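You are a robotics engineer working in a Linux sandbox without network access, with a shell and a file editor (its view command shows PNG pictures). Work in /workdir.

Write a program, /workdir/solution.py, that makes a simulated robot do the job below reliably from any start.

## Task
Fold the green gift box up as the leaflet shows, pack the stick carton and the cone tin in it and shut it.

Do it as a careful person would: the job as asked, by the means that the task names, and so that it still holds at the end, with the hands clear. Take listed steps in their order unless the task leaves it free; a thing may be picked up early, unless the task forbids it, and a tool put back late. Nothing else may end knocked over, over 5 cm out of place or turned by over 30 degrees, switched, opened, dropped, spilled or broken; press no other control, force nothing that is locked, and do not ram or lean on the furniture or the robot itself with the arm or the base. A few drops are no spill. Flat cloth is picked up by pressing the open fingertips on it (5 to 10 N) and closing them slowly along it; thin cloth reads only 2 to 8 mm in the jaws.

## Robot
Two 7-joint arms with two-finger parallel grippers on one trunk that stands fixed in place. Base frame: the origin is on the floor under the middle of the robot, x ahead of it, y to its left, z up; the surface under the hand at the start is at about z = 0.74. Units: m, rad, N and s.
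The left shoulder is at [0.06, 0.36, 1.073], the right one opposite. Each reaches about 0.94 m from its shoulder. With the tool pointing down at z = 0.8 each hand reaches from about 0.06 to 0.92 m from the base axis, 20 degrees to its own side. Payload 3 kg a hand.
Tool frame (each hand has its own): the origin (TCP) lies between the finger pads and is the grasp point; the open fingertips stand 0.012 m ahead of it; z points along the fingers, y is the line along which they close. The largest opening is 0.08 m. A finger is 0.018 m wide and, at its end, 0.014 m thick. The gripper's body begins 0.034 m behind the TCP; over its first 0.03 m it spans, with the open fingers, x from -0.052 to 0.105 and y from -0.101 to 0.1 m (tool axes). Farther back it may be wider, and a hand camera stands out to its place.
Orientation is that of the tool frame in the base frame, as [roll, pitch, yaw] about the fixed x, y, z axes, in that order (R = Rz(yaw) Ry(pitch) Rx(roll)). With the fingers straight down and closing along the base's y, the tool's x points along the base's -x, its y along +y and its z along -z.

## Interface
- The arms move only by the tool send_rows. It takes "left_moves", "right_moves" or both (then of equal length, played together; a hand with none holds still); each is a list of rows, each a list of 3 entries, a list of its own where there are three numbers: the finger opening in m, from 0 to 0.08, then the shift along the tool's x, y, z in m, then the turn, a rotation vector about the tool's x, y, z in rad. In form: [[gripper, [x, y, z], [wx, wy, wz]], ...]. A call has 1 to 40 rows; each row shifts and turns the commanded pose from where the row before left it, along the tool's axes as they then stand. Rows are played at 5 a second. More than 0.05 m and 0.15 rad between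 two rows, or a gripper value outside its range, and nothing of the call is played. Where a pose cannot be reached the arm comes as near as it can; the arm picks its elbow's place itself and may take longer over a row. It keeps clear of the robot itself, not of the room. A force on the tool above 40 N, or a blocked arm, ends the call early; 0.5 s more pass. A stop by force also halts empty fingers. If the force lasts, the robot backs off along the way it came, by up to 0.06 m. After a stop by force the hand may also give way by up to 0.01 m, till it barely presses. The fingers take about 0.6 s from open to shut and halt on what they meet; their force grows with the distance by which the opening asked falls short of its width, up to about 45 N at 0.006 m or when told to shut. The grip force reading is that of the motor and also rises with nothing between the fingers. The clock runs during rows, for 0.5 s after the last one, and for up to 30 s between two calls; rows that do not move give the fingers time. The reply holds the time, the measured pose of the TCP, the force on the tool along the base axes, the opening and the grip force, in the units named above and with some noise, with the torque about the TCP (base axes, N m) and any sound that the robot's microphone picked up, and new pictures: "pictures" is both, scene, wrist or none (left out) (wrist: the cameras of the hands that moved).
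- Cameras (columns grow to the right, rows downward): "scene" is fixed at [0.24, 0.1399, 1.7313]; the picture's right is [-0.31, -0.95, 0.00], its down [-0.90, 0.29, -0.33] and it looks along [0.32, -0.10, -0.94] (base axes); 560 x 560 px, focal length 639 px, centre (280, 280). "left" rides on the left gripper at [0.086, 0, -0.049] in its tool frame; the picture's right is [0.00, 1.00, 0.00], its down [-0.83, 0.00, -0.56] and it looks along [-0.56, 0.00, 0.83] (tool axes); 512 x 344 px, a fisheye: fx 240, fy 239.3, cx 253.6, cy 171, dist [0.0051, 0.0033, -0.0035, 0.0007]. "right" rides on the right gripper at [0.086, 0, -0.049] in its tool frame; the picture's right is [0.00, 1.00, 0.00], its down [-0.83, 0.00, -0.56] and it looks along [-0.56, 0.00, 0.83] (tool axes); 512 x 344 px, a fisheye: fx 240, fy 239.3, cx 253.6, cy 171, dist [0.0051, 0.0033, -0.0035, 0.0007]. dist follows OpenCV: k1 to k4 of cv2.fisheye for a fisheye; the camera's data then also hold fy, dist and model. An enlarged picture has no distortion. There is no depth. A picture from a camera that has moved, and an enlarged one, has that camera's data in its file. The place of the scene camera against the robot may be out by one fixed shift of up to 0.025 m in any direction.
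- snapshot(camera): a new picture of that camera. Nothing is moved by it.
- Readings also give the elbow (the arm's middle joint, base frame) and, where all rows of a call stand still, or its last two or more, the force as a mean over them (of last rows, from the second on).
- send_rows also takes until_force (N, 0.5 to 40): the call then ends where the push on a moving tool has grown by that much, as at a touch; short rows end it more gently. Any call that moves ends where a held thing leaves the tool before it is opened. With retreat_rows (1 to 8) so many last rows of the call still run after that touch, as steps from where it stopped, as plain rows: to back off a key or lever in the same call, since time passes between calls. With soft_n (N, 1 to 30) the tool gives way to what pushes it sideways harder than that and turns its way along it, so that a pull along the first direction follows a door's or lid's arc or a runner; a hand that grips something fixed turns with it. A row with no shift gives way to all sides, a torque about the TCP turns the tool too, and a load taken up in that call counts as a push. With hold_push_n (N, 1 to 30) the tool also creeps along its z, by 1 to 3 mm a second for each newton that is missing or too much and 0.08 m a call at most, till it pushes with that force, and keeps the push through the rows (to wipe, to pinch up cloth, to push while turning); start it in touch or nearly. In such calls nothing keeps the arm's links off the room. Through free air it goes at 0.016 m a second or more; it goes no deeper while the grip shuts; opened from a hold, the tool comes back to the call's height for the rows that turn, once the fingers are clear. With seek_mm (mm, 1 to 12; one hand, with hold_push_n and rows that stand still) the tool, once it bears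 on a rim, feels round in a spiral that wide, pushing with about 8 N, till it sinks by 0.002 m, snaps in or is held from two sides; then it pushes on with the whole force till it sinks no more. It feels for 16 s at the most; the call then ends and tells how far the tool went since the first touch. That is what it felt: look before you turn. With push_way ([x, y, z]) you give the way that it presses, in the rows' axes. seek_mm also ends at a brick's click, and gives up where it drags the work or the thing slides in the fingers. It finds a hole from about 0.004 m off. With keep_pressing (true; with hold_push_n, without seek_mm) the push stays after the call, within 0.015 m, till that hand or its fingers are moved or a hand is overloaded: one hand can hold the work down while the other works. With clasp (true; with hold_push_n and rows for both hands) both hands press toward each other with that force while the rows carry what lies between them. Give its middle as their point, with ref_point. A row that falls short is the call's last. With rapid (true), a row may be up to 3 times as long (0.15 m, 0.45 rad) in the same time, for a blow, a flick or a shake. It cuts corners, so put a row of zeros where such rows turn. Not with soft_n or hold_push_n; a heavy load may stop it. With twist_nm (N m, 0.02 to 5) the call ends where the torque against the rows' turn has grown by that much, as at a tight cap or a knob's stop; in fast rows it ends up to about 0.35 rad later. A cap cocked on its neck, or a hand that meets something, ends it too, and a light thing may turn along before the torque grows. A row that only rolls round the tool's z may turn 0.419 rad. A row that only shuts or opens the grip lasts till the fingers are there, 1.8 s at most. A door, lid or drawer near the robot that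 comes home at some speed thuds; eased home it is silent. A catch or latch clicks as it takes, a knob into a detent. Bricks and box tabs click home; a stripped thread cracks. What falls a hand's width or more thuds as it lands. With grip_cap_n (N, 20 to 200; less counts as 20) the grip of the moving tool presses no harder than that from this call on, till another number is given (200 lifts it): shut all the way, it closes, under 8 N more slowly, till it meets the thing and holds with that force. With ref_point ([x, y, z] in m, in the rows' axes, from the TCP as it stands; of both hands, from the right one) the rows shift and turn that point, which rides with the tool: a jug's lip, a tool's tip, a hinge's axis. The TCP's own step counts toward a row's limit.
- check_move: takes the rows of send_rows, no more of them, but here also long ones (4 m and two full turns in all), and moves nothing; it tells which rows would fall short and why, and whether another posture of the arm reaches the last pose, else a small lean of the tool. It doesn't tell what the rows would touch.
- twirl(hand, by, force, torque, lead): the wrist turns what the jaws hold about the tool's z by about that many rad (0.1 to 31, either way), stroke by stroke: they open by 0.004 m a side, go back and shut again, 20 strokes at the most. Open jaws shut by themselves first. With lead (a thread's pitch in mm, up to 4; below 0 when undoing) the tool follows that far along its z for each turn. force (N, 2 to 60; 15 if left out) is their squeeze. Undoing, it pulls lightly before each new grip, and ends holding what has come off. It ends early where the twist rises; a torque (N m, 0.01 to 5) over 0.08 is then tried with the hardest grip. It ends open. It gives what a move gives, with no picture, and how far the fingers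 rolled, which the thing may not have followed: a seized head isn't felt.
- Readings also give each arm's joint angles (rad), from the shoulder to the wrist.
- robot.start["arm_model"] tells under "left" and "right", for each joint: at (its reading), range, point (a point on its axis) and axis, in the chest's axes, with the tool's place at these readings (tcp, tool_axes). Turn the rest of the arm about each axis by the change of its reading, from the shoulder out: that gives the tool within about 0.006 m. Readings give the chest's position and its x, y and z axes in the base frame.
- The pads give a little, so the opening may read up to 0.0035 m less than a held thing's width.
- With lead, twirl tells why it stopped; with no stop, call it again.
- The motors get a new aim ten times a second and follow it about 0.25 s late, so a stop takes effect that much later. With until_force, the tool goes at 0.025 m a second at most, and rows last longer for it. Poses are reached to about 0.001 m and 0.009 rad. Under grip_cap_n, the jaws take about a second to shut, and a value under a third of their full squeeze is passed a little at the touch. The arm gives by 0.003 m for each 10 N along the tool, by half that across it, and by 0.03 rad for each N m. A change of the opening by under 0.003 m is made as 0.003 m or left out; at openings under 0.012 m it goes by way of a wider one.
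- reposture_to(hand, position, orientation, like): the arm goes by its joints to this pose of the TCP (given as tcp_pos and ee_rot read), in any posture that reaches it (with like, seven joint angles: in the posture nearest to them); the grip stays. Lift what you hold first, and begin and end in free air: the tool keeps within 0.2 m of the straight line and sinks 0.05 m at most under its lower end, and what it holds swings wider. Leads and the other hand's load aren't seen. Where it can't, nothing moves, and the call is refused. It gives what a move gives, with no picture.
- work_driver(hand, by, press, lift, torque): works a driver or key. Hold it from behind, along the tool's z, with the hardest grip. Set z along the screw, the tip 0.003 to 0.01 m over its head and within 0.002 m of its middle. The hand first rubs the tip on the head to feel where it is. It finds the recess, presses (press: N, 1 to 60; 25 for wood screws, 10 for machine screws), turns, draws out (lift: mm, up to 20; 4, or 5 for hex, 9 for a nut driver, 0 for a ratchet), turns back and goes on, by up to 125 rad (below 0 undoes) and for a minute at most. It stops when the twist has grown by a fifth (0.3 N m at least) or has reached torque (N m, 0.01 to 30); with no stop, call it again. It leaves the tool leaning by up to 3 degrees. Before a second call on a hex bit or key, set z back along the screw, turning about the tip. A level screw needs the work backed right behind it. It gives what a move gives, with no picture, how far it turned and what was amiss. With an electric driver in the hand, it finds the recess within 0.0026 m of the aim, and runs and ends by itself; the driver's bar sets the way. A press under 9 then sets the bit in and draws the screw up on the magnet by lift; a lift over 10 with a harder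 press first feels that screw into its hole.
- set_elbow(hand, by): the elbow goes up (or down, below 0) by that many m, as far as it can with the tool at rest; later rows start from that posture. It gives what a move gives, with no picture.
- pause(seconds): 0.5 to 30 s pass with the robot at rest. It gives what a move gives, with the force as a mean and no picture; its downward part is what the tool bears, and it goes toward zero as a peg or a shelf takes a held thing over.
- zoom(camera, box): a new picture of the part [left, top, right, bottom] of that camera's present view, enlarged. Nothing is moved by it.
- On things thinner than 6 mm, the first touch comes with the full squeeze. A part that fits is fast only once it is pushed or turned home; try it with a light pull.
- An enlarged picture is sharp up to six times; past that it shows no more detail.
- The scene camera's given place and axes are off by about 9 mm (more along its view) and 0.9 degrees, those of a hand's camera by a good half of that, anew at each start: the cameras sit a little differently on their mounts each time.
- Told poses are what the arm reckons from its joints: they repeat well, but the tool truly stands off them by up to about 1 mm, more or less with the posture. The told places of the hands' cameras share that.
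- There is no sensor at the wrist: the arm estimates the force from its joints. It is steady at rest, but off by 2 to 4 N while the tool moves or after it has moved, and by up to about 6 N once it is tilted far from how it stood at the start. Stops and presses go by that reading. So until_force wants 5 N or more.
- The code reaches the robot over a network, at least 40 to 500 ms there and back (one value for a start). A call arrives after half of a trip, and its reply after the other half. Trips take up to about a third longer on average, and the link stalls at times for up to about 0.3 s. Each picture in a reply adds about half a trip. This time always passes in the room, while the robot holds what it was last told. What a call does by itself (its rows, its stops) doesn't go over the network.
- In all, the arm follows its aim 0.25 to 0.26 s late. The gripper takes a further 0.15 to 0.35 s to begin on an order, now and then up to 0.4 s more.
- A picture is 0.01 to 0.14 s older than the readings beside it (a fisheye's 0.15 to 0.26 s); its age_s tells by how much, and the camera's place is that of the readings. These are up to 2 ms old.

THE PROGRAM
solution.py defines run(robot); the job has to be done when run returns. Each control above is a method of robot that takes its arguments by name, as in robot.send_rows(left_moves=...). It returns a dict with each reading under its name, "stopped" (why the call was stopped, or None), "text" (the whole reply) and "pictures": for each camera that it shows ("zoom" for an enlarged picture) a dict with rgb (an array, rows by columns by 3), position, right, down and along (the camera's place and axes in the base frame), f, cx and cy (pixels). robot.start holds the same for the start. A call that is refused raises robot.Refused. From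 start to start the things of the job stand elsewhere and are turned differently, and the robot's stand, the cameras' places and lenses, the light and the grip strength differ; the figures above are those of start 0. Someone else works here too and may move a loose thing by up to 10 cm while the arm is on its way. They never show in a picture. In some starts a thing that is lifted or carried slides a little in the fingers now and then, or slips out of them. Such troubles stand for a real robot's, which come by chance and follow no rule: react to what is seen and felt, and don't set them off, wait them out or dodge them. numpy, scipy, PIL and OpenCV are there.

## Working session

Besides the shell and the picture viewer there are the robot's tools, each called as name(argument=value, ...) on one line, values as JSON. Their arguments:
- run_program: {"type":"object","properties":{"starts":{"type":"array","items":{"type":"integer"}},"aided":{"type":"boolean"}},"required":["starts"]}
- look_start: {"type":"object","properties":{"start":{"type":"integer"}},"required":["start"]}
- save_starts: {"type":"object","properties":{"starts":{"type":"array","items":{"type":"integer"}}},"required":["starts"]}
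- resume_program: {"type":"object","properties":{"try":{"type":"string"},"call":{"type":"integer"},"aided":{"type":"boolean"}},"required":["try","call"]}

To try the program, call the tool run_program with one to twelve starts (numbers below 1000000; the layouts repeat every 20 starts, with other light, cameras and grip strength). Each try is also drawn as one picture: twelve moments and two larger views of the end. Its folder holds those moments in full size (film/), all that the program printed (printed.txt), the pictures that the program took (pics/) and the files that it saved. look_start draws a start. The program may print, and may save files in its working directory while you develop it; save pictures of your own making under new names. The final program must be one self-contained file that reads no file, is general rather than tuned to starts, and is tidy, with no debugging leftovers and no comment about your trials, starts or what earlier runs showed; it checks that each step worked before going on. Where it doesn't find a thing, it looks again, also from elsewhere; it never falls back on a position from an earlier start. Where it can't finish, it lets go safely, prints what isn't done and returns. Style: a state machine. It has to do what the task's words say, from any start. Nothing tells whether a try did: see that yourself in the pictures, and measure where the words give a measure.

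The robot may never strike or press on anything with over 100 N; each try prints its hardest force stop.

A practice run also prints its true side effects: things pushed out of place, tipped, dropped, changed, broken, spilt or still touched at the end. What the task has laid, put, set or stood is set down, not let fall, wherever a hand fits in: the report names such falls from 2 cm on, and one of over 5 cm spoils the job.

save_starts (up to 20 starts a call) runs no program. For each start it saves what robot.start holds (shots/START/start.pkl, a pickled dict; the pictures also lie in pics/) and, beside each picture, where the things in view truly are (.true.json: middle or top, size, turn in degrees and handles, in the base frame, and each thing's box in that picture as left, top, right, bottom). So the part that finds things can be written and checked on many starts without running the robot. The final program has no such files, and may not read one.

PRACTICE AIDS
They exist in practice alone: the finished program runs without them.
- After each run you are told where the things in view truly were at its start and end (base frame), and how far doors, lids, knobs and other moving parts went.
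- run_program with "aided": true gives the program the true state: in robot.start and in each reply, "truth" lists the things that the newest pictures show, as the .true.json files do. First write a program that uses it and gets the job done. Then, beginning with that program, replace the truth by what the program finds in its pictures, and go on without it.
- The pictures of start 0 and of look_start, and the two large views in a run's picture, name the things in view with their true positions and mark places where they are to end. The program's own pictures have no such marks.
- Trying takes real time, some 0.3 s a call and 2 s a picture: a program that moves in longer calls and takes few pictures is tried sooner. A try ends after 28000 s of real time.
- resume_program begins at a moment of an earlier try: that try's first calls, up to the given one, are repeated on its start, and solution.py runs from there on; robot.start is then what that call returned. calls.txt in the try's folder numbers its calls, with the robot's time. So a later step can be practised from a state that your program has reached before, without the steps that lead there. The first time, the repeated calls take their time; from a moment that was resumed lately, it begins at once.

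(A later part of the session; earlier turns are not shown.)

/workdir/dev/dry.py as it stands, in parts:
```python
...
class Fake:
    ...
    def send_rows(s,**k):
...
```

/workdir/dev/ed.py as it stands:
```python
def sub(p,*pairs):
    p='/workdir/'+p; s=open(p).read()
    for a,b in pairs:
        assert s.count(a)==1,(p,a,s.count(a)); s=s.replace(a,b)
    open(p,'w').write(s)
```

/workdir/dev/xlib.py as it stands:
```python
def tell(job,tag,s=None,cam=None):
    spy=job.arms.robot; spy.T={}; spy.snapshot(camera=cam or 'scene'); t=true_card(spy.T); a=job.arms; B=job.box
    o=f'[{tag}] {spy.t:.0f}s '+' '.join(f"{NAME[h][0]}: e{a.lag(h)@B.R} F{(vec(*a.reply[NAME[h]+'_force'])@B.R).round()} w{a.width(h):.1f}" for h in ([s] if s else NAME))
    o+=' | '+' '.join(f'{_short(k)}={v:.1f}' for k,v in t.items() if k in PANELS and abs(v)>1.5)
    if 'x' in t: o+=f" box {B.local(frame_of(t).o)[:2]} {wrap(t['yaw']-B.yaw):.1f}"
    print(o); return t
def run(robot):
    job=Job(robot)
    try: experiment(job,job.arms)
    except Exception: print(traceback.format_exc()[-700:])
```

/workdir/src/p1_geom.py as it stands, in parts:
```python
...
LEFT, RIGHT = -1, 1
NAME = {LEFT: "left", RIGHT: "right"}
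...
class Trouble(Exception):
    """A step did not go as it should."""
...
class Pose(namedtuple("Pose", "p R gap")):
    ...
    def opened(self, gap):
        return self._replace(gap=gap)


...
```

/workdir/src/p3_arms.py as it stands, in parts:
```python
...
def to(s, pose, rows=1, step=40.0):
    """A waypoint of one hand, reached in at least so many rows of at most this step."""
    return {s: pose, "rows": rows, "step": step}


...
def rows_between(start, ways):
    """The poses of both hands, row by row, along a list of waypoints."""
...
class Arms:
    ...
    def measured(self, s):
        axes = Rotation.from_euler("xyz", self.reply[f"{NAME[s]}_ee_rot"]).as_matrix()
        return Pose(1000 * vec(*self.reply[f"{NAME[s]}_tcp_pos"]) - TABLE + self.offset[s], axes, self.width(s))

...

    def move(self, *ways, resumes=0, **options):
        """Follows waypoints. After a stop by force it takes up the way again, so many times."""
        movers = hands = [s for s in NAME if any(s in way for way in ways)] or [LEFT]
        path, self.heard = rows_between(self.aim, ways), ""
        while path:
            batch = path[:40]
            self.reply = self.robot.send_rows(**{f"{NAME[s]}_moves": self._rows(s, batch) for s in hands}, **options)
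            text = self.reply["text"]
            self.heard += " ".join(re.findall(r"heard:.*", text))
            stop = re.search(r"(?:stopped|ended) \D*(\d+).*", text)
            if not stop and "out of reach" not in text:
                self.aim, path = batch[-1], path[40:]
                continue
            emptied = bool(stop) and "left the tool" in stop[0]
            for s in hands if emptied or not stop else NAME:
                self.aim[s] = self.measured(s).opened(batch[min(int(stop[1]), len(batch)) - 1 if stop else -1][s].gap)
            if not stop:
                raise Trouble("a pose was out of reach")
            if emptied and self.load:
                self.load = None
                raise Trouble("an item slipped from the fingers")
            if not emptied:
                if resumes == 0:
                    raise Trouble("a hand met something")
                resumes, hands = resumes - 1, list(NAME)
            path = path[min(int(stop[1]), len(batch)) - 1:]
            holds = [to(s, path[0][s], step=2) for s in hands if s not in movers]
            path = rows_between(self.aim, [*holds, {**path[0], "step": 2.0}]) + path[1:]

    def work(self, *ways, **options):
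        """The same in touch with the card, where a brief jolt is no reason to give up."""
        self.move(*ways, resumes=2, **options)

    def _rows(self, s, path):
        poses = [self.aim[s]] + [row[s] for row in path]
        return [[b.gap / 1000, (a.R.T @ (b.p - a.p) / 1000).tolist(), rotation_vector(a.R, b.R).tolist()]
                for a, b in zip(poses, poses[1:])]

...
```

```bash
cd /workdir; cat src/p4_poses.py; cat dev/tail.py; cat dev/build.py
```

```text
# ---------------------------------------------------------------- where the hands go

UP = vec(0, 0, 1)
SHOULDER = {s: vec(60, -360 * s, 333) for s in NAME}
PIVOT = (0, 40, 0)


def from_shoulder(s, point):
    return np.linalg.norm((point - SHOULDER[s])[..., :2], axis=-1)


def blend(x, knots, table):
    """The row of a table that lies at x between its knots."""
    return [ramp(x, knots, column) for column in np.transpose(table)]


def survey_pose(s, x, y, z, outward=0.0, fwd=0.0, side=0.0):
    return FACING.hand((-y, x, z), -90 + s * outward, fwd, s * side, gap=80)


def overlook_pose(box, s):
    facing = Frame(np.clip(box.o[0], 380, 540), np.clip(box.o[1], -90, 90), np.clip(wrap(box.yaw + 90), -10, 10) - 90)
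    return facing.hand((s * 250, -10, 210), -90 + s * 65, side=s * 12, gap=80)


def slide_path(start, goal, desk):
    """The places through which the flat card slides, keeping off the leaflet."""
    swing, a, b = wrap(goal.yaw - start.yaw), start.world(*PIVOT), goal.world(*PIVOT)
    count = int((np.linalg.norm(b - a) + 2.9 * abs(swing)) / 10) + 2
    path = [start]
    for t in np.arange(1, count + 1) / count:
        R, pivot = turn(z=start.yaw + t * swing), a + t * (b - a)
        pivot[0] = min(pivot[0], desk.foot - 30 - ((EDGE_XY - PIVOT[:2]) @ R[0, :2]).max())
        path.append(Frame(*(pivot - R @ PIVOT)[:2], start.yaw + t * swing))
    return path


def next_slide(start, goal, desk):
    """The next stretch of the card's way; one that lies far turned round needs two."""
    turned = wrap(start.yaw - goal.yaw)
    if abs(turned) <= 100:
        return slide_path(start, goal, desk), 1
    yaw = goal.yaw + 80 * np.sign(turned)
    pivot = vec(min(desk.foot - 280, max(desk.edge + 175, 460)), -60 * np.sign(turned), 0)
    return slide_path(start, Frame(*(pivot - turn(z=yaw) @ PIVOT)[:2], yaw), desk), -1


def notch_pose(card, s, notch, camera, out, z):
    """Shut fingers in the notch between an ear and a wing, or so far outside it."""
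    point = (notch * (127 + out), 123.5 + 0.25 * out, z)
    lean = ramp(from_shoulder(s, card.world(*point)), (735, 800), (0, 12))
    return card.hand(point, camera, side=-notch * lean, gap=0, touch=(-notch * 14, 0))


def front_pose(box, y, z, lean=0.0):
    """The left fingers at the front wall's edge, to both sides of its thumb cut."""
    return box.hand((0, y, z), -90, lean, gap=26, touch=(0, 9))


def rear_pose(box, y, z, lean=0.0):
    """The right fingers behind the lid or the back wall."""
    return box.hand((20, y, z), 90, -lean, gap=70, touch=(0, -9))


def pin_pose(box, y, lean=26):
    """The right fingertips on the card's middle line."""
    return box.hand((0, y, 3 + 9 * cs(lean)[1]), 90, -lean, gap=70)


def front_grip_pose(box, s, z, gap=None):
    return box.hand((s * 60, -56.5 - 0.035 * z, z), -90 + s * 90, 2, s * 20, gap)


def tuck_grip_pose(box, s, angle, radius, gap=None, roll=0.0):
    """A hand on the upright tuck flap; `roll` tips the box up about its edge on that side."""
    y, z = (56.5, 1.5) + radius * cs(angle)
    pose = box.hand((s * 50, y, z), -90 + s * 90, angle - 90, s * 8, gap)
    tip, edge = box.R @ turn(y=s * roll) @ box.R.T, box.world(s * 108.2, 0, 0)
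    return Pose(edge + tip @ (pose.p - edge) + UP * roll / 8.5, tip @ pose.R, gap)


def flap_pose(box, s, hinge, along, normal, posture, gap):
    """A fingertip on the outer face of a flap that swings about an upright hinge."""
    camera, fwd, side, z, radius = posture
    axes = attitude(-90 + s * (camera + 90), fwd, s * side)
    half = 9 * abs(normal @ axes[:, 0]) + (7 if gap else 14) * abs(normal @ axes[:, 1])
    tips = hinge + radius * along + (CARD / 2 + half) * normal
    tips[2] = z
    return box.tool(tips + s * (gap / 2 + 7 if gap else 0) * axes[:, 1], axes, gap)


EAR_POSTURES = {
    "back": ((20, -14, 30, 32, 43), (5, -8, 30, 30, 40), (-35, -6, 38, 32, 38), (-45, -8, 43, 27, 35)),
    "front": ((-75, 5, 15, 31, 36), (-75, 5, 17, 31, 36), (-77, 4, 21, 29, 37), (-78, 2, 23, 29, 35))}
WING_POSTURES = ((-13, -26, 30, 130, 38), (-32, -17, 38, 127, 38), (-52, 7, 44, 126, 38), (-62, 31, 50, 126, 38))


def ear_pose(box, s, wall, wall_angle, angle):
    u, posture = (1 if wall == "back" else -1), blend(angle, (-28, 0, 65, 132), EAR_POSTURES[wall])
    (c, sn), (wall_c, wall_s) = cs(angle), cs(wall_angle)
    out, inward = vec(s, 0, 0), vec(0, -u * wall_s, wall_c)
    hinge = vec(s * 105, u * (56.5 + posture[3] * wall_c), 0)
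    return flap_pose(box, s, hinge, c * out + sn * inward, sn * out - c * inward, posture, 80 if u > 0 else 0)


def wing_pose(box, s, angle):
    c, sn = cs(angle)
    posture = blend(angle, (-10, 50, 110, 165), WING_POSTURES)
    return flap_pose(box, s, vec(s * 97, 56.5, 0), vec(s * c, -sn, 0), vec(s * sn, c, 0), posture, 0)


def side_pose(box, s, x, z, lean, outward=90.0, normal=(1, 0), y=0.0):
    """Shut fingers that touch a side flap, whose outer face has this normal, at a point."""
    axes, normal = attitude(-90 + s * outward, side=s * lean), vec(s * normal[0], 0, normal[1])
    tips = vec(s * x, y, z) + axes[:, :2] @ ((9, 14) * np.sign(np.round(normal @ axes[:, :2], 6)))
    tips[1] = y
    return box.tool(tips, axes, 0)


def raising_pose(box, s, angle, roll=0.0):
    """Shut fingers that lift a side flap to an angle, while the box is tipped by `roll`."""
    short, depth = ramp(angle, (0, 14), (0, 1.2)), ramp(angle, (0, 24, 45, 89), (36, 35, 32, 30))
    lean = ramp(angle, (0, 24, 40, 65, 89), (30, 35, 44, 38, 16))
    angle += roll
    c, sn = cs(angle)
    end = 216.4 * cs(roll) + (-108.2, 1.5) + (126.3 - short) * vec(c, sn) + 1.5 * vec(sn, -c)
    x, z = end - depth * cs(min(lean, 90 - angle))[::-1]
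    outward, y = blend(angle, (56, 86), ((90, 0), (0, -8)))
    return side_pose(box, s, x, z, lean, outward, (sn, -c) if angle > 50 else (1, 0), y)


FOLD_OVER = ((109.7, 96, 15), (98, 95.5, 13), (88, 90, 10), (79.5, 81, 6), (73.5, 71, 2), (71, 64.5, 0),
             (70, 60, 0), (68, 55, 0), (62, 48, 0), (58, 40, 0), (58, 24, 0))


def folding_pose(box, s, x, z, lean, gap=64.0):
    """The back of the inner finger on a side flap."""
    return box.hand((s * x, -8, z), side=s * lean, gap=gap, touch=(-s * (gap / 2 + 14), 0))


def crease_pose(box, angle, gap=None, down=0.0):
    """The right hand on the tuck flap, which is bent forward by an angle."""
    c, sn = cs(angle)
    return box.hand((66, 56.5 - 27 * sn, 172.5 + 27 * c - down), 180, angle, 55, gap)


def along_lid(angle):
    return vec(-cs(angle)[1], cs(angle)[0])


LID_HINGE = vec(56.5, 62.7)


def tucking_spot(lid, tuck, lean):
    """Where the front finger bears on the tuck flap, as Y and z."""
    flap = lid + tuck
    spot = LID_HINGE + 109.8 * along_lid(lid) + 33 * along_lid(flap) + 1.5 * cs(flap)
    return spot + (14 * (along_lid(flap) + cs(lean)) if flap < 90 + lean else 0)


def lid_pose(box, spot, lean, gap):
    """The right hand with the inner edge of its front fingertip at a spot."""
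    return box.hand((0, *(spot + cs(lean) * gap / 2)), 0, lean, gap=gap)


def pressing_pose(box, lid, radius, lean, gap):
    """The same with its rear fingertip on the lid, so far from the hinge."""
    return lid_pose(box, LID_HINGE + radius * along_lid(lid) + 1.5 * cs(lid) - gap * cs(lean), lean, gap)


def carton_pose(box, s, gap):
    """The hand that holds the carton by one end, leaning in over the front wall."""
    return box.tool((s * 62, 3, 67), attitude(90 - s * 90, 38, -s * 24), gap)



# ======== development harness
import pickle, traceback, time as _time, builtins
np.set_printoptions(precision=1,suppress=True,linewidth=200)
_log=open('log.txt','w',buffering=1)
def print(*a): _log.write(' '.join(str(x) for x in a)+'\n')
_N={'front wall':'front','back wall':'back','lid':'lid','tuck flap':'tuck'}
for _s in ('left','right'):
    _N.update({f'{_s} front ear':f'{_s} front ear',f'{_s} back ear':f'{_s} back ear',f'{_s} lid wing':f'{_s} wing',f'{_s} outer wall':f'{_s} outer',f'{_s} wall top':f'{_s} top',f'{_s} inner wall':f'{_s} inner'})
_short=lambda k:k if ' ' not in k else ''.join(w[0] for w in k.split())
class Spy:
    def __init__(s,r): s.r=r; s.start=r.start; s.Refused=r.Refused; s.T={}; s.n=CALL0; s.t=r.start.get('time',0)
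    def __getattr__(s,k):
        f=getattr(s.r,k)
        def g(**a):
            r=f(**a); s.n+=1; s.t=r.get('time',s.t)
            for t in r.get('truth') or []: s.T[t['name'].replace('green gift box ','')]=t
            ex=' | '.join(l for l in r['text'].split('\n') if l and not l.startswith(('time:','left_','right_','chest','left joints allow','right joints allow','stops so far')) and 'picture' not in l[:12])
            if ex and k!='snapshot': print(f'  NOTE #{s.n} {s.t:.0f}s',k,ex[:260])
            return r
        return g
def true_card(T):
    P={'front wall':(0,-56.5),'left outer wall':(-108.2,0),'right outer wall':(108.2,0),'green gift box':(0,0),'back wall':(0,56.5)}
    st={_N[k]:t['now'] for k,t in T.items() if k in _N and 'now' in t}
    if 'green gift box' not in T: return st
    b=T['green gift box']; pitch=b.get('tilt',0) if b.get('tilt',0)>3 else 0
    if pitch: st['pitch']=min(pitch+.5,st.get('back',pitch)); st['back']=st.get('back',pitch)-st['pitch']
    a=[(v[0],56.5-(56.5-v[1])*cs(pitch)[0]) for k,v in P.items() if k in T]; c=[(T[k].get('pivot') or T[k]['centre'])[:2] for k in P if k in T]
    a=np.array(a); c=np.array(c)*1000
    A=a-a.mean(0); C=c-c.mean(0); th=np.degrees(np.arctan2((A[:,0]*C[:,1]-A[:,1]*C[:,0]).sum(),(A*C).sum())) if len(a)>2 else b['yaw']
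    o=c.mean(0)-turn(z=th)[:2,:2]@a.mean(0); st.update(x=o[0],y=o[1],yaw=th); return st
_ag=[]; _agreement=agreement
def agreement(*a): _ag.append(round(float(_agreement(*a)),2)); return _ag[-1]
def look(self,*sides,scan=None):
    spy=self.arms.robot; spy.T={}; views=self.arms.views(*sides); tr=true_card(spy.T); prior=dict(self.card); err=None; t0=_time.process_time()
    try: est=follow_card(views,dict(self.card),self.slack,scan or {})
    except Trouble as e: est=None; err=e
    pickle.dump(dict(pics=[(v.raw,v.side,{s:tuple(h) for s,h in v.hands.items()}) for v in views],prior=prior,slack=dict(self.slack),scan=scan,truth=tr,state=self.state,T=spy.T),open(f'look{spy.n:03d}.pkl','wb'))
    o=f'  look #{spy.n} {spy.t:.0f}s '
    if est:
        o+=f"ag {_ag[-1]:.2f} at {vec(est['x'],est['y'],est['yaw'])} cpu {_time.process_time()-t0:.1f} "
        if 'x' in tr: o+=f"err {frame_of(tr).local(frame_of(est).o)[:2]} {wrap(est['yaw']-tr['yaw']):.1f} "
    else: o+=f'LOST {_ag[-2:]} '
    o+=' '.join(f"{_short(k)}={tr.get(k,np.nan):.0f}/{(est or {}).get(k,0):.0f}" for k in ['pitch',*PANELS] if (k in (scan or {}) or abs(tr.get(k,(est or {}).get(k,0))-(est or prior).get(k,0))>3))
    print(o)
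    if TRUST and 'x' in tr and (not est or TRUST>1): self.card={**(est or prior),**{k:v for k,v in tr.items() if k in ('x','y','yaw') or k in self.card}}
    elif err: raise err
    else: self.card=est
    return views
Bench.look=look
_vi=View.__init__
def _vinit(self,picture,side,hands): _vi(self,picture,side,hands); self.raw=dict(picture)
View.__init__=_vinit
_mv=Arms.move
def _move(self,*w,**k):
    try: _mv(self,*w,**k)
    finally:
        import sys; f=sys._getframe(1); f=f.f_back if f.f_code.co_name=='work' else f
        _mlog.write(f"#{self.robot.n} {self.robot.t:.0f}s {f.f_code.co_name}:{f.f_lineno} "+' '.join(f"{NAME[s][0]} {self.aim[s].p.round()} e{self.lag(s)} F{vec(*self.reply[NAME[s]+'_force']).round()} w{self.width(s):.1f} j{vec(*self.reply[NAME[s]+'_joint angles'])}" for s in NAME)+'\n')
Arms.move=_move; _mlog=open('moves.txt','w',buffering=1)
_ji=Job.__init__
def _jinit(self,robot):
    _ji(self,Spy(robot)); self.state='survey'
    if RESUME:
        d=pickle.loads(RESUME); self.card,self.slack,self.packed=d['card'],d['slack'],[Item(*i) for i in d['packed']]; self.desk=Desk(*d['desk'][:4],np.unpackbits(d['desk'][4])[:334*534].reshape(334,534)>0)
        self.items={(CARTON if k=='stick carton' else TIN):Frame(*v) for k,v in d['items'].items()}; self.arms.aim={s:Pose(*p) for s,p in d['aim'].items()}; self.state=d['state']; self.arms.offset={s:vec(*(self.card.get((s,i),0) for i in (6,7,99))) for s in NAME}
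Job.__init__=_jinit
def checkpoint(job,state):
    spy=job.arms.robot; job.state=state; print(f'== {state} #{spy.n} {spy.t:.0f}s')
    if job.desk:
        if state=='clear': print('  desk',vec(*job.desk[:4]),'card',vec(*(job.card[k] for k in ('x','y','yaw'))),{k.name:(v.o[:2].round(),round(v.yaw)) for k,v in job.items.items()},*[vec(*(job.card.get((s,i),0) for i in range(9))) for s in NAME])
        pickle.dump(dict(card=job.card,slack=job.slack,packed=[tuple(i) for i in job.packed],desk=(*job.desk[:4],np.packbits(job.desk.bare)),items={k.name:(*v.o[:2],v.yaw) for k,v in job.items.items()},aim={s:tuple(p) for s,p in job.arms.aim.items()},state=state),open(f'ck{spy.n:03d}.pkl','wb'))
def run(robot):
    job=Job(robot); state=job.state
    try:
        for _ in range(30):
            checkpoint(job,state)
            if state in ('done',STOP): break
            state=getattr(job,state.replace(' ','_'))()
    except Exception:
        print(traceback.format_exc()[-900:]); spy=job.arms.robot; spy.T={}; spy.snapshot(camera='scene'); spy.snapshot(camera='left'); spy.snapshot(camera='right')
        print({k:round(v,1) for k,v in true_card(spy.T).items() if abs(v)>1.5})
import sys,glob,os
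# usage: build.py [final] [trust] [stop=state] [ck=run/call]
a=dict((x.split('=')+[''])[:2] for x in sys.argv[1:])
src=''.join(open(f).read().rstrip('\n')+'\n\n\n' for f in sorted(glob.glob('/workdir/src/p*.py'),key=lambda f:f.replace('_','0'))).rstrip('\n')+'\n'
if 'final' not in a:
    res=b''; c0=0
    if 'ck' in a:
        r,c=a['ck'].split('/'); c0=int(c); d=glob.glob(f'/workdir/runs/{r}*')[0]; res=open(f'{d}/ck{c0:03d}.pkl','rb').read(); print(os.path.basename(d),c0)
    src+=f"\nTRUST={int(a.get('trust','0') or 1)}; STOP={a.get('stop','')!r}; CALL0={c0}; RESUME={res!r}\n"+open('/workdir/dev/tail.py').read()
    if 'extra' in a: src+=open('/workdir/dev/'+a['extra']).read().replace('exec(XLIB)',open('/workdir/dev/xlib.py').read())
open('/workdir/solution.py','w').write(src); compile(src,'s','exec')
```

```bash
cd /workdir; cat src/p1_geom.py; ls runs | tail -8; grep -h "out of reach" -r runs/08*/log.txt runs/08*/printed.txt runs/08*/moves.txt 2>/dev/null | head
```

```text
"""Folds the green gift box, packs the stick carton and the cone tin in it and shuts it.

Lengths are in mm and angles in degrees. World axes are the robot's, with z counted from
the table top. Box axes: the origin is under the middle of the base, X points to the box's
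right, Y to the lid. Hands are named by their side s: -1 is the left one, +1 the right one.
"""
import re
from collections import namedtuple

import cv2
import numpy as np
from scipy.optimize import least_squares
from scipy.spatial.transform import Rotation

TABLE = np.array([0.0, 0.0, 740.0])
LEFT, RIGHT = -1, 1
NAME = {LEFT: "left", RIGHT: "right"}
ramp = np.interp


class Trouble(Exception):
    """A step did not go as it should."""


class Displaced(Trouble):
    """The box no longer stands where a step needs it."""


# ---------------------------------------------------------------- geometry

def vec(*values):
    return np.array(values, float)


def cs(angle):
    return np.array([np.cos(np.radians(angle)), np.sin(np.radians(angle))])


def wrap(angle, period=360.0):
    return (angle + period / 2) % period - period / 2


def turn(x=0.0, y=0.0, z=0.0):
    """The rotation by a rotation vector."""
    return cv2.Rodrigues(np.radians(vec(x, y, z)))[0]


def unit(v):
    return v / np.linalg.norm(v, axis=-1, keepdims=True)


def along_outline(corners, step):
    """Evenly spaced points round a polygon, and the direction of the outline at each."""
    points, ways = [], []
    for a, b in zip(corners, np.roll(corners, -1, axis=0)):
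        n = max(1, round(np.linalg.norm(b - a) / step))
        points += [a + (b - a) * (i + 0.5) / n for i in range(n)]
        ways += [unit(b - a)] * n
    return np.array(points), np.array(ways)


class Pose(namedtuple("Pose", "p R gap")):
    """A tool's place, axes and opening; a gap of None keeps the opening."""

    def moved(self, shift):
        return self._replace(p=self.p + shift)

    def raised(self, height):
        return self.moved(vec(0, 0, height))

    def drawn_back(self, length):
        return self.moved(-length * self.R[:, 2])

    def opened(self, gap):
        return self._replace(gap=gap)


def attitude(camera=-90.0, fwd=0.0, side=0.0):
    """Fingers down with the camera at an azimuth, then leaning towards -Y and towards +X."""
    return turn(x=fwd) @ turn(y=side) @ turn(z=camera) @ np.diag([1.0, -1.0, -1.0])


class Frame:
    """Axes that lie on the table."""

    def __init__(self, x=0.0, y=0.0, yaw=0.0):
        self.o, self.yaw, self.R = vec(x, y, 0), yaw, turn(z=yaw)

    def world(self, *point):
        return self.o + self.R @ vec(*point)

    def local(self, point):
        return (point - self.o) @ self.R

    def tool(self, tips, axes, gap=None):
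        """The pose that has the middle of the fingertips at a point."""
        return Pose(self.world(*(vec(*tips) - 12 * axes[:, 2])), self.R @ axes, gap)

    def hand(self, point, camera=-90.0, fwd=0.0, side=0.0, gap=None, touch=(0, 0)):
        """The same for the spot of the fingertips that lies `touch` off their middle."""
        tips = vec(*point) - turn(x=fwd) @ turn(y=side) @ vec(*touch, 0)
        return self.tool(tips, attitude(camera, fwd, side), gap)


WORLD = Frame()
FACING = Frame(yaw=-90)


# ---------------------------------------------------------------- the card

Panel = namedtuple("Panel", "parent hinge outward corners")
CARD = 3.0
SLOT = (-240, -120)


def _mirror(corners, sx, sy=1):
    return [(sx * x, sy * y) for x, y in corners]


def _symmetric(corners, sx, sy):
    return corners + _mirror(corners, sx, sy)[::-1]


def _panels():
    ear = [(105, 59.5), (153.5, 59.5), (157, 63), (157, 99.5), (132, 113.3), (105, 115)]
    wing = [(97, 120), (110.8, 122.4), (123, 129.7), (133, 140), (141.3, 151.7), (149.8, 165.5),
            (149, 201.5), (97, 220)]
    tuck = [(92.4, 227.5), (92.4, 257.6), (90.6, 266.8), (85.4, 274.6), (77.6, 279.8), (68.4, 281.6)]
    front = [(105, -56.5), (105, -116.7), (10.5, -116.7), (7.4, -109.3), (2, -106.4)]
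    panels = {
        "base": Panel(None, (0, 56.5), (0, -1), _symmetric([(108.2, -56.5), (108.2, 56.5)], -1, 1)),
        "front": Panel("base", (0, -56.5), (0, -1), _symmetric(front, -1, 1)),
        "back": Panel("base", (0, 56.5), (0, 1), _symmetric([(105, 56.5), (105, 117.7)], -1, 1)),
        "lid": Panel("back", (0, 117.7), (0, 1), _symmetric([(97, 117.7), (97, 227.5)], -1, 1)),
        "tuck": Panel("lid", (0, 227.5), (0, 1), _symmetric(tuck, -1, 1)),
    }
    for s, side in NAME.items():
        for name, parent, x, corners in (
                ("front ear", "front", 105, _mirror(ear, 1, -1)),
                ("back ear", "back", 105, ear),
                ("wing", "lid", 97, wing),
                ("outer", "base", 108.2, _symmetric([(108.2, 57.8), (169.4, 57.8)], 1, -1)),
                ("top", f"{side} outer", 169.4, _symmetric([(169.4, 55), (176.1, 55)], 1, -1)),
                ("inner", f"{side} top", 176.1, _symmetric([(176.1, 53.8), (234.5, 50.7)], 1, -1))):
            panels[f"{side} {name}"] = Panel(parent, (s * x, 0), (s, 0), _mirror(corners, s))
    for name, panel in panels.items():
        corners = np.array(panel.corners, np.float32)
        if cv2.contourArea(corners, oriented=True) < 0:
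            corners = corners[::-1]
        panels[name] = panel._replace(corners=corners.astype(float))
    return panels


PANELS = _panels()


def _panel_map():
    """Which panel lies at each square millimetre of the flat card."""
    image = np.full((410, 480), -1, np.int32)
    for i, panel in enumerate(PANELS.values()):
        cv2.fillPoly(image, [np.round(16 * (panel.corners - SLOT)).astype(np.int32)], i, shift=4)
    return image


PANEL_MAP = _panel_map()


def panel_at(xy):
    ij = np.round(np.nan_to_num(xy - SLOT, nan=-1)).clip(0, (479, 409)).astype(int)
    return PANEL_MAP[ij[:, 1], ij[:, 0]]


def _samples():
    """Points on the panels' outlines and on their faces, each with its panel's number."""
    edges = []
    for i, panel in enumerate(PANELS.values()):
        xy, way = along_outline(panel.corners, 5.0)
        out = np.c_[way[:, 1], -way[:, 0]]
        neighbour = panel_at(xy + 1.5 * out)
        kin = [j for j, (name, other) in enumerate(PANELS.items())
               if name == panel.parent or other.parent == list(PANELS)[i]]
        edges.append(np.c_[np.full(len(xy), i), xy, out, ~np.isin(neighbour, kin)])
    edges = np.vstack(edges)
    grid = np.mgrid[-228:229:19, -108:280:19].reshape(2, -1).T.astype(float)
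    grid = grid[panel_at(grid) >= 0]
    return edges[:, 0].astype(int), edges[:, 1:3], edges[:, 3:5], edges[:, 5] > 0, panel_at(grid), grid


EDGE_PANEL, EDGE_XY, EDGE_OUT, EDGE_CUT, FACE_PANEL, FACE_XY = _samples()


def frame_of(state):
    return Frame(state["x"], state["y"], state["yaw"])


def arrange(state):
    """Rotations and shifts that take each panel of the flat card to its place in the world.

    A state holds the box's x, y and yaw, the angle of each panel that is folded, and the
    pitch by which the base has tipped up about its back hinge.
    """
    placed = {None: (turn(z=state["yaw"]), vec(state["x"], state["y"], 0))}
    pitch = state.get("pitch", 0.0)
    angles = {**state, "base": pitch, "back": state.get("back", 0.0) + pitch}
    for name, panel in PANELS.items():
        R, t = placed[panel.parent]
        angle, hinge = angles.get(name, 0.0), vec(*panel.hinge, CARD / 2)
        fold = turn(angle * panel.outward[1], -angle * panel.outward[0])
        placed[name] = R @ fold, R @ (hinge - fold @ hinge) + t
    return tuple(np.array([placed[name][i] for name in PANELS]) for i in (0, 1))


def place(arranged, panels, points):
    return np.einsum("nij,nj->ni", arranged[0][panels], points) + arranged[1][panels]


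080_start3
081_start4
082_start4
083_start4
084_start13
084_start4
085_start4
086_start9
  NOTE #48 94s send_rows left hand out of reach, approached as far as the arm can: row 14 (row 14: the arm would meet the other arm; short by 0.004 m and 0.0 rad)
    raise Trouble("a pose was out of reach")
<run_path>.Trouble: a pose was out of reach
  NOTE #22 47s send_rows left hand out of reach, approached as far as the arm can: row 23 (row 23: the arm is stretched; short by 0.011 m and 0.035 rad)
    raise Trouble("a pose was out of reach")
<run_path>.Trouble: a pose was out of reach
  NOTE #101 222s send_rows right hand out of reach, approached as far as the arm can: row 16 (row 16: the arm would meet the other arm; short by 0.006 m and 0.017 rad)
    raise Trouble("a pose was out of reach")
<run_path>.Trouble: a pose was out of reach
  NOTE #1 3s send_rows left hand out of reach, approached as far as the arm can: row 8 (row 8: the arm is stretched; short by 0.021 m and 0.0 rad)
```

```bash
cd /workdir; cat > /tmp/e.py <<'EOF'
exec(open('dev/ed.py').read())
src=open('src/p3_arms.py').read()
a=src.index('    def move(self, *ways'); b=src.index('    def work(self')
new='''    def move(self, *ways, resumes=0, **options):
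        """Follows waypoints. After a stop by force it takes up the way again, so many times."""
        movers = hands = [s for s in NAME if any(s in way for way in ways)] or [LEFT]
        path, self.heard, shortfalls = rows_between(self.aim, ways), "", 0
        while path:
            batch = path[:40]
            self.reply = self.robot.send_rows(**{f"{NAME[s]}_moves": self._rows(s, batch) for s in hands}, **options)
            text = self.reply["text"]
            self.heard += " ".join(re.findall(r"heard:.*", text))
            stop = re.search(r"(?:stopped|ended) \\D*(\\d+).*", text)
            short = re.search(r"out of reach\\D*(\\d+)", text)
            row = int(np.clip(int((stop or short)[1]), 1, len(batch))) if stop or short else len(batch)
            told, path = batch[row - 1], path[row:]
            if not stop:
                self.aim = {s: self.measured(s).opened(told[s].gap) if f"{NAME[s]} hand out of reach" in text
                            else told[s] for s in NAME}
                shortfalls += bool(short)
                if shortfalls > 8 or any(np.linalg.norm(self.aim[s].p - told[s].p) > 15 for s in NAME):
                    raise Trouble("a pose was out of reach")
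                path = rows_between(self.aim, path[:1]) + path[1:] if short else path
                continue
            emptied = "left the tool" in stop[0]
            self.aim = {s: self.measured(s).opened(told[s].gap) if s in hands or not emptied else told[s] for s in NAME}
            if emptied and self.load:
                self.load = None
                raise Trouble("an item slipped from the fingers")
            if not emptied:
                if resumes == 0:
                    raise Trouble("a hand met something")
                resumes, hands = resumes - 1, list(NAME)
            holds = [to(s, told[s], step=2) for s in hands if s not in movers]
            path = rows_between(self.aim, [*holds, {**told, "step": 2.0}]) + path

'''
open('src/p3_arms.py','w').write(src[:a]+new+src[b:])
EOF
python3 /tmp/e.py; python3 dev/build.py trust ck=084_start4/87; cat dev/dry.py | head -120
```

```text
084_start4 87
import glob,pickle,sys,json,builtins
src=''.join(open(f).read()+'\n' for f in sorted(glob.glob('/workdir/src/p*.py'),key=lambda f:f.replace('_','0')))
exec(src.replace('raise Trouble(','(').replace('raise Displaced','pass'))
np.set_printoptions(precision=1,suppress=True,linewidth=200)
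S=pickle.load(open('/workdir/shots/3/start.pkl','rb')); AM={h:{k:np.array(v) for k,v in m.items() if k!='note'} for h,m in S['arm_model'].items() if h in('left','right')}; CH=vec(0,0,1.073)
def fk(h,q):
    m=AM[h]; R=np.eye(3); t=np.zeros(3); P=[]; A=[]
    for i in range(7):
        p=R@m['point'][i]+t; a=R@m['axis'][i]; P.append(p+CH); A.append(a)
        Q=cv2.Rodrigues(a*(q[i]-m['at'][i]))[0]; R=Q@R; t=Q@(t-p)+p
    return R@m['tcp']+t+CH,R@m['tool_axes'].T,np.array(P),np.array(A)
def ik(h,p,R,q,n=12,pull=None):
    q=np.array(q,float); lo,hi=AM[h]['range'].T
    for _ in range(n):
        c,Q,P,A=fk(h,q); e=np.r_[p-c,.3*cv2.Rodrigues(R@Q.T)[0].ravel()]
        if np.abs(e).max()<3e-4 and pull is None: break
        J=np.vstack([np.cross(A,c-P).T,.3*A.T]); w=np.ones(7)
        for _ in range(2):
            Ji=(J*w).T@np.linalg.inv((J*w)@J.T+1e-5*np.eye(6)); d=Ji@e
            w=np.where(((q+d>hi-.03)&(d>0))|((q+d<lo+.03)&(d<0)),1e-3,w)
        if pull is not None: d+=.3*(np.eye(7)-Ji@J)@(pull-q)
        q=np.clip(q+d*min(1,.2/max(1e-9,np.abs(d).max())),lo,hi)
    return q,1000*np.linalg.norm(e),P
def segd(a,b,c,d):
    t=np.linspace(0,1,8)[:,None]; return np.linalg.norm((a+t*(b-a))[:,None]-(c+t*(d-c))[None],axis=2).min()*1000
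TRACE=[]; EVERY=4
class Fake:
    class Refused(Exception): pass
    def __init__(s):
        s.q={h:vec(*S[h+'_joint angles']) for h in AM}; s.P={h:fk(h,s.q[h])[2] for h in AM}; s.pose={h:list(fk(h,s.q[h])[:2]) for h in AM}; s.w={h:.08 for h in AM}; s.t=0; s.rec=[]; s.start=s.rep()
    def rep(s):
        r={'text':'heard: click','stopped':None}
        for h in AM: r.update({h+'_tcp_pos':s.pose[h][0],h+'_ee_rot':Rotation.from_matrix(s.pose[h][1]).as_euler('xyz'),h+'_width':max(s.w[h],.009),h+'_joint angles':s.q[h]})
        return r
    def send_rows(s,**k):
        rows={h:k[h+'_moves'] for h in AM if h+'_moves' in k}; f=sys._getframe(2); f=f.f_back if f.f_code.co_name=='work' else f
        st={h:dict(j5=0,j6=9,j4=0,err=0,dq=0) for h in rows}; near=999
        for i in range(len(next(iter(rows.values())))):
            for h in rows:
                g,d,w=rows[h][i]; p,R=s.pose[h]; p2,R2=p+R@d,R@cv2.Rodrigues(np.array(w))[0]; q0=s.q[h]
                if np.any(d) or np.any(w):
                    s.q[h],e,s.P[h]=ik(h,p2,R2,s.q[h]); o=st[h]; q=s.q[h]
                    o.update(j5=max(o['j5'],abs(q[4])),j6=min(o['j6'],abs(q[5])),j4=max(o['j4'],q[3]),err=max(o['err'],e),dq=max(o['dq'],abs(q-q0).max()))
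                s.pose[h]=[p2,R2]; s.w[h]=g
            if TRACE and any(a in s.state+'/'+f.f_code.co_name for a in TRACE) and i%EVERY==0: print('     ',i,*(f"{h[0]} {JOB.box.local(1000*s.pose[h][0]-TABLE).round()} {s.q[h]}" for h in rows))
            L,Rr=([s.P[h][3],s.P[h][5],s.P[h][6]] for h in('left','right')); near=min(near,*(segd(*L[a:a+2],*Rr[b:b+2]) for a in(0,1) for b in(0,1))); s.t+=.2
        s.t+=.8; s.rec.append((s.state,f.f_code.co_name,st,near,{h:s.q[h].copy() for h in AM})); return s.rep()
    def reposture_to(s,hand,position,orientation,like):
        s.pose[hand]=[vec(*position),Rotation.from_euler('xyz',orientation).as_matrix()]; s.q[hand],e,s.P[hand]=ik(hand,*s.pose[hand],like,40,vec(*like)); s.t+=2; return s.rep()
    def pause(s,seconds): s.t+=seconds
LAY=json.load(open('/workdir/tmp/layouts.json'))
class Dry(Job):
    def look(self,*a,**k): return []
    def note_items(self,*a): return True
    def feel_front_edge(self,t): return 0.
    def touch_table(self,pose_at,sides): Job.touch_table(self,pose_at,sides); return {s:0. for s in sides}
def best_sighting(views,card,item,area): return namedtuple('S','frame whole')(JOB.items[item],True)
Arms.views=lambda *a:[]
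def dry(n,stop='done'):
    global JOB
    L=LAY[str(n)]; r=Fake(); JOB=job=Dry(r); job.card=dict(L['st']); e,foot,mid=L['desk']; foot=foot or 720; e=foot-490; end=mid-600
    job.desk=Desk(e,end,foot,end+600,footprint(WORLD,(e+5,end+5),(foot-10,end+1195))); job.items={CARTON:Frame(*L['carton']),TIN:Frame(*L['tin'])}; state='clear'; r.state='survey'
    job.arms.move(both(lambda s:survey_pose(s,430,-s*170,190,0,-10,5)))
    for _ in range(40):
        if state==stop: break
        r.state=state; state=getattr(job,state.replace(' ','_'))()
    return r
def flags(rec):
    state,fn,st,near,q=rec; o=[]
    for h,v in st.items():
        if v['j5']>2.2: o.append(f"{h[0]}:j5={v['j5']:.1f}")
        if v['dq']>.5: o.append(f"{h[0]}:dq={v['dq']:.1f}")
        if v['j4']>2.93: o.append(f"{h[0]}:j4={v['j4']:.2f}")
        if v['err']>2: o.append(f"{h[0]}:SHORT={v['err']:.0f}")
        if abs(q[h][2])>.9: o.append(f"{h[0]}:j3={q[h][2]:.1f}")
    if near<190: o.append(f'near={near:.0f}')
    return o
if __name__=='__main__':
    if sys.argv[1]=='t': TRACE=sys.argv[4:]; EVERY=int(sys.argv[3]); dry(int(sys.argv[2]))
    elif sys.argv[1]=='v':
        r=dry(int(sys.argv[2]))
        for rec in r.rec:
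            if any(a in rec[0]+rec[1] for a in sys.argv[3:]): print(rec[0],rec[1],*(f'{h[0]}{rec[4][h]}' for h in rec[2]),round(rec[3]),*flags(rec))
    else:
        for n in sys.argv[1:]:
            r=dry(int(n)); print(n,f'{r.t:.0f}s','; '.join(f'{rec[0]}/{rec[1]} '+','.join(flags(rec)) for rec in r.rec if flags(rec)))
```

resume_program(try="084_start4", call=87, aided=true)

```text
start 4: the program ran to its end; ended at 328 s after 59 calls; force stops 0; side effects: none; picture: runs/087_start4/film.png
truly, at the start (base frame, m): green gift box middle [0.448, -0.044, 0.741], turned -95.0 degrees; stick carton middle [0.468, 0.299, 0.749], turned -74.0 degrees; green gift box inside top [0.452, -0.044, 0.743], turned -95.0 degrees; cone tin middle [0.533, -0.411, 0.749], turned -62.0 degrees; green gift box left back ear middle [0.545, 0.078, 0.741], turned to 0.0 degrees (shut 90.0, open 0.0); green gift box left lid wing middle [0.631, 0.061, 0.741], turned to 0.0 degrees (shut 90.0, open 0.0); green gift box left wall top middle [0.463, 0.128, 0.741], turned to 0.0 degrees (shut 90.0, open 0.0); green gift box left inner wall middle [0.465, 0.161, 0.741], turned to 0.0 degrees (shut 90.0, open 0.0); green gift box left outer wall middle [0.46, 0.094, 0.741], turned to 0.0 degrees (shut 90.0, open 0.0); green gift box right back ear middle [0.523, -0.181, 0.742], turned to -0.0 degrees (shut 90.0, open 0.0); green gift box back wall middle [0.535, -0.051, 0.741], turned to 0.0 degrees (shut 90.0, open 0.0); green gift box lid middle [0.62, -0.058, 0.742], turned to -0.0 degrees (shut 90.0, open 0.0); green gift box right inner wall middle [0.431, -0.249, 0.741], turned to 0.0 degrees (shut 90.0, open 0.0); green gift box right wall top middle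 [0.434, -0.216, 0.741], turned to 0.0 degrees (shut 90.0, open 0.0); green gift box right outer wall middle [0.437, -0.183, 0.741], turned to -0.0 degrees (shut 90.0, open 0.0); green gift box right lid wing middle [0.611, -0.177, 0.742], turned to 0.0 degrees (shut 90.0, open 0.0)
truly, at the end (base frame, m): green gift box middle [0.473, 0.061, 0.741], turned -90.0 degrees; stick carton middle [0.378, 0.404, 0.749], turned -90.0 degrees; green gift box inside top [0.477, 0.061, 0.743], turned -90.0 degrees; cone tin middle [0.533, -0.411, 0.749], turned -62.0 degrees; green gift box left lid wing middle [0.534, 0.18, 0.858], turned to 0.0 degrees (shut 90.0, open 0.0); green gift box right lid wing middle [0.533, -0.059, 0.858], turned to 0.1 degrees (shut 90.0, open 0.0); green gift box left wall top middle [0.473, 0.166, 0.804], turned to 69.6 degrees (shut 90.0, open 0.0); green gift box right inner wall middle [0.472, -0.145, 0.743], turned to 0.7 degrees (shut 90.0, open 0.0); green gift box right wall top middle [0.472, -0.112, 0.742], turned to 1.1 degrees (shut 90.0, open 0.0); green gift box left outer wall middle [0.473, 0.169, 0.772], turned to 89.8 degrees (shut 90.0, open 0.0); green gift box right back ear middle [0.507, -0.052, 0.772], turned to 70.5 degrees (shut 90.0, open 0.0); green gift box right front ear middle [0.439, -0.047, 0.772], turned to 82.3 degrees (shut 90.0, open 0.0); green gift box left inner wall middle [0.473, 0.162, 0.775], turned to 108.7 degrees (shut 90.0, open 0.0); green gift box left front ear middle [0.44, 0.166, 0.772], turned to 89.5 degrees (shut 90.0, open 0.0); green gift box right outer wall middle [0.472, -0.078, 0.742], turned to 0.5 degrees (shut 90.0, open 0.0); green gift box tuck flap middle [0.534, 0.061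, 0.939], turned to 1.1 degrees (shut 90.0, open 0.0)
truly, parts that move: green gift box left back ear turns from 90 (shut) to 0 (open) degrees: 0 at the start, -6.5 to 89.8 on the way, 89.5 at the end; green gift box left lid wing turns from 90 (shut) to 0 (open) degrees: 0 at the start, 0 to 0 on the way, 0 at the end; green gift box left wall top turns from 90 (shut) to 0 (open) degrees: 0 at the start, -0.5 to 98.8 on the way, 69.6 at the end; green gift box left inner wall turns from 90 (shut) to 0 (open) degrees: 0 at the start, 0 to 109.8 on the way, 108.7 at the end; green gift box left outer wall turns from 90 (shut) to 0 (open) degrees: 0 at the start, 0 to 90.2 on the way, 89.8 at the end; green gift box right back ear turns from 90 (shut) to 0 (open) degrees: -0 at the start, -6.5 to 70.7 on the way, 70.5 at the end; green gift box back wall turns from 90 (shut) to 0 (open) degrees: 0 at the start, 0 to 89.5 on the way, 87.4 at the end; green gift box lid turns from 90 (shut) to 0 (open) degrees: -0 at the start, -0 to 2.8 on the way, 1.4 at the end
```

```bash
cd /workdir; cat runs/087_start4/log.txt | cut -c1-300; tail -22 runs/087_start4/moves.txt | cut -c1-250
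```

```text
== shift #87 188s
  look #89 188s ag 0.85 at [385.6 -27.  -92.2] cpu 0.3 err [ 0.4 -0.4] -0.1 
  look #95 200s ag 0.93 at [479.6  59.9 -90.1] cpu 0.1 err [ 1.1 -0.6] -0.1 
  look #109 236s ag 0.94 at [478.8  60.2 -90. ] cpu 1.6 err [ 0.5 -1.2] -0.0 rfe=82/66 rbe=71/69
== left ears #109 236s
  look #113 244s ag 0.90 at [479.2  60.2 -89.9] cpu 0.1 err [0.6 0.6] -0.1 rfe=82/66
  look #126 279s ag 0.95 at [477.4  59.7 -90.3] cpu 2.4 err [ 0.9 -0.6] -0.3 lfe=82/73 lbe=72/72 rfe=82/67
== left side #126 279s
  look #130 288s ag 0.96 at [477.3  61.  -90.8] cpu 0.2 err [ 0.6 -0.4] -0.3 lfe=82/73 rfe=82/68
  look #143 327s ag 0.95 at [472.5  60.7 -90.5] cpu 0.2 err [ 0.3 -0.5] -0.5 lt=70/88 li=109/91 rfe=82/68
Traceback (most recent call last):
  File "solution.py", line 1678, in run
    state=getattr(job,state.replace(' ','_'))()
  File "solution.py", line 1483, in left_side
    self.side(LEFT)
    ~~~~~~~~~^^^^^^
  File "solution.py", line 1480, in side
    raise Trouble(f"the {name} side did not lock")
<run_path>.Trouble: the left side did not lock

{'left top': 69.6, 'left outer': 89.8, 'right back ear': 70.5, 'right front ear': 82.3, 'left inner': 108.7, 'left front ear': 89.5, 'left back ear': 89.5, 'x': np.float64(473.0), 'y': np.float64(61.0), 'yaw': np.float64(-90.0)}
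#111 242s pinch:998 l [470. 312. 222.] e[ 0.  -0.   0.3] F[0. 2. 2.] w79.6 j[ 0.  -0.2  0.   2.6  0.3  0.7 -1.3] r [421.  -4.  40.] e[-0.3  0.1 -0.1] F[ 3. -0. -3.] w2.6 j[ 0.4  0.5  0.4  2.4  1.   0.  -1.8]
#112 244s hold_front:1008 l [470. 312. 222.] e[-0.1  0.1  0.4] F[0. 2. 1.] w79.6 j[ 0.  -0.2  0.   2.6  0.3  0.7 -1.3] r [421.  -4.  36.] e[-0.6  0.1  3.7] F[-2.  1. 12.] w2.6 j[ 0.4  0.5  0.4  2.4  1.   0.  -1.8]
#114 245s push_ears:1426 l [590. 324. 141.] e[-0.1 -0.6  0.1] F[-0. -0.  1.] w79.6 j[ 0.   0.3 -0.   2.2  0.5  0.8 -1.9] r [421.  -4.  36.] e[-0.8  0.1  3.6] F[0. 0. 7.] w2.6 j[ 0.4  0.5  0.4  2.4  1.   0.  -1.8]
#115 247s push_ears:1428 l [519. 219.  45.] e[-0.2  0.  -0.3] F[ 0. -0.  0.] w79.6 j[ 0.   0.5  0.2  2.3  0.8  0.7 -2.3] r [421.  -4.  36.] e[-0.8  0.3  3.6] F[ 2. -0.  8.] w2.6 j[ 0.4  0.5  0.4  2.4  1.   0.  -1.8]
#117 257s push_ears:1430 l [493. 253. 137.] e[-0.9 -0.1  0.3] F[ 0. -0. -0.] w79.6 j[-0.   0.1  0.1  2.5  0.9  0.8 -1.8] r [421.  -4.  36.] e[-0.2  0.3  3.2] F[-0. -1.  8.] w2.6 j[ 0.4  0.5  0.4  2.4  1.   0.  -1.8]
#118 260s push_ears:1428 l [382. 175.  43.] e[-0.3 -0.1 -0.2] F[1. 1. 1.] w0.0 j[-0.4  0.4  0.9  2.8  1.  -0.2 -0.7] r [421.  -4.  36.] e[-0.2  0.   3.1] F[-3.  1.  9.] w2.6 j[ 0.4  0.5  0.4  2.4  1.   0.  -1.8]
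#120 271s push_ears:1430 l [427. 240. 135.] e[ 0.1  0.5 -0.1] F[0. 0. 1.] w0.0 j[-0.7 -0.1  1.   2.8  1.1  0.5 -0.9] r [421.  -4.  36.] e[-0.4  0.2  2.8] F[-2.  2. 10.] w2.6 j[ 0.4  0.5  0.4  2.4  1.   0.  -1.8]
#121 273s overlook:959 l [469. 313. 222.] e[-0.5  0.1 -0.4] F[-0. -0.  1.] w79.7 j[-0.7 -0.3  0.8  2.6  0.6  0.8 -1.5] r [421.  -4.  36.] e[-0.3  0.3  2.7] F[2. 2. 5.] w2.6 j[ 0.4  0.5  0.4  2.4  1.   0.  -1.8]
#123 278s release_front:1012 l [469. 313. 222.] e[ 0.1  0.  -0.1] F[-1.  2.  0.] w79.7 j[ 0.  -0.2  0.   2.7  0.3  0.7 -1.3] r [ 417. -114.  151.] e[-0.8 -0.1 -0.3] F[ 1.  1. -2.] w39.4 j[ 0.4 -0.   0.2  2.7  0.9  0.4 -1.7]
#124 279s overlook:959 l [469. 313. 222.] e[ 0.3 -0.2  0.2] F[-1.  2.  2.] w79.7 j[ 0.  -0.2  0.   2.7  0.3  0.7 -1.3] r [ 470. -192.  222.] e[-0.2 -0.7 -0.3] F[ 2.  2. -4.] w79.6 j[ 0.2 -0.2  0.1  2.6  0.4  0.7 -1.1]
#127 284s hold_tuck:1019 l [469. 313. 222.] e[ 0.2 -0.3  0.3] F[1. 0. 1.] w79.7 j[ 0.  -0.2  0.   2.7  0.3  0.7 -1.3] r [591.   7. 208.] e[-0.3 -0.2 -0.4] F[ 2. -2. -1.] w79.6 j[ 0.4  0.5  0.2  1.7  0.2  1.1 -1.1]
#128 286s pinch:998 l [469. 313. 222.] e[ 0.3 -0.2  0.3] F[1. 0. 1.] w79.7 j[ 0.  -0.2  0.   2.7  0.3  0.7 -1.3] r [591.   7. 208.] e[-0.5  0.3 -0.4] F[ 2. -1. -1.] w2.6 j[ 0.4  0.5  0.2  1.7  0.2  1.1 -1.1]
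#129 288s hold_tuck:1022 l [469. 313. 222.] e[ 0.1 -0.2  0.3] F[1. 1. 1.] w79.7 j[ 0.  -0.2  0.   2.7  0.3  0.7 -1.3] r [534.   8. 213.] e[0.2 0.6 3. ] F[ 3. -0.  5.] w2.6 j[ 0.4  0.3  0.2  2.1  0.1  0.7 -1. ]
#131 290s side:1457 l [481. 334. 108.] e[-0.2  0.2  0.3] F[-1.  1.  2.] w0.0 j[ 0.1  0.1 -0.1  2.6  0.7  0.5 -2.2] r [534.   8. 213.] e[0.1 0.5 3. ] F[0. 0. 6.] w2.6 j[ 0.4  0.3  0.2  2.1  0.1  0.7 -1. ]
#133 304s side:1458 l [471. 218.  96.] e[-0.4  0.   0.1] F[-0.  1.  2.] w63.6 j[ 0.3  0.2  0.   2.6  0.7  0.4 -0.4] r [534.   8. 213.] e[ 1.  -0.1  2.7] F[ 1. -3.  3.] w2.6 j[ 0.4  0.3  0.2  2.1  0.1  0.7 -1. ]
#134 309s side:1464 l [471. 165.  36.] e[-0.1 -0.6  0.5] F[ 1. -2.  5.] w63.8 j[ 0.6  0.4 -0.1  2.5  0.2  0.2  0.3] r [534.   8. 213.] e[ 0.8 -0.1  2.7] F[ 2. -3.  4.] w2.6 j[ 0.4  0.3  0.2  2.1  0.1  0.7 -1. ]
#135 312s side:1465 l [471. 164.  36.] e[0.4 0.8 1.9] F[0. 2. 8.] w8.8 j[ 0.6  0.4 -0.1  2.5  0.2  0.3  0.3] r [534.   8. 213.] e[0.5 0.4 2.6] F[ 1. -2.  5.] w2.6 j[ 0.4  0.3  0.2  2.1  0.1  0.7 -1. ]
#136 316s side:1469 l [471. 165.  22.] e[ 0.7 -0.8  9.7] F[-6.  4. 26.] w12.9 j[ 0.6  0.4 -0.1  2.5  0.2  0.2  0.3] r [534.   8. 213.] e[0.1 0.2 2.6] F[ 3. -0.  4.] w2.6 j[ 0.4  0.3  0.2  2.1  0.1  0.7 -1. ]
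#137 318s side:1472 l [471. 165. 142.] e[ 0.4  0.1 -0.7] F[ 0. -1.  0.] w50.0 j[ 0.6  0.1 -0.2  2.6  0.   0.5  0.4] r [534.   8. 213.] e[0.7 0.2 2.5] F[ 1. -1.  4.] w2.6 j[ 0.4  0.3  0.2  2.1  0.1  0.7 -1. ]
#138 320s overlook:959 l [471. 314. 222.] e[-0.8  0.4 -0. ] F[ 2. -0.  1.] w79.9 j[ 0.6 -0.3 -0.5  2.7  0.1  0.7 -1.2] r [534.   8. 213.] e[0.6 0.2 2.5] F[2. 0. 4.] w2.6 j[ 0.4  0.3  0.2  2.1  0.1  0.7 -1. ]
#140 326s release_tuck:1029 l [471. 314. 222.] e[-0.3 -0.  -0.2] F[1. 2. 1.] w79.9 j[ 0.1 -0.2  0.   2.6  0.3  0.7 -1.3] r [ 486. -142.  282.] e[-0.1 -0.6 -0.4] F[ 1.  0. -1.] w79.6 j[ 0.3 -0.2  0.1  2.4  0.3  0.8 -1. ]
#141 327s overlook:959 l [471. 314. 222.] e[-0.1 -0.  -0.1] F[1. 2. 0.] w79.9 j[ 0.1 -0.2  0.   2.6  0.3  0.7 -1.3] r [ 464. -191.  222.] e[ 1.1 -0.6 -1.4] F[ 2.  1. -1.] w79.6 j[ 0.3 -0.2  0.1  2.6  0.4  0.7 -1. ]
```

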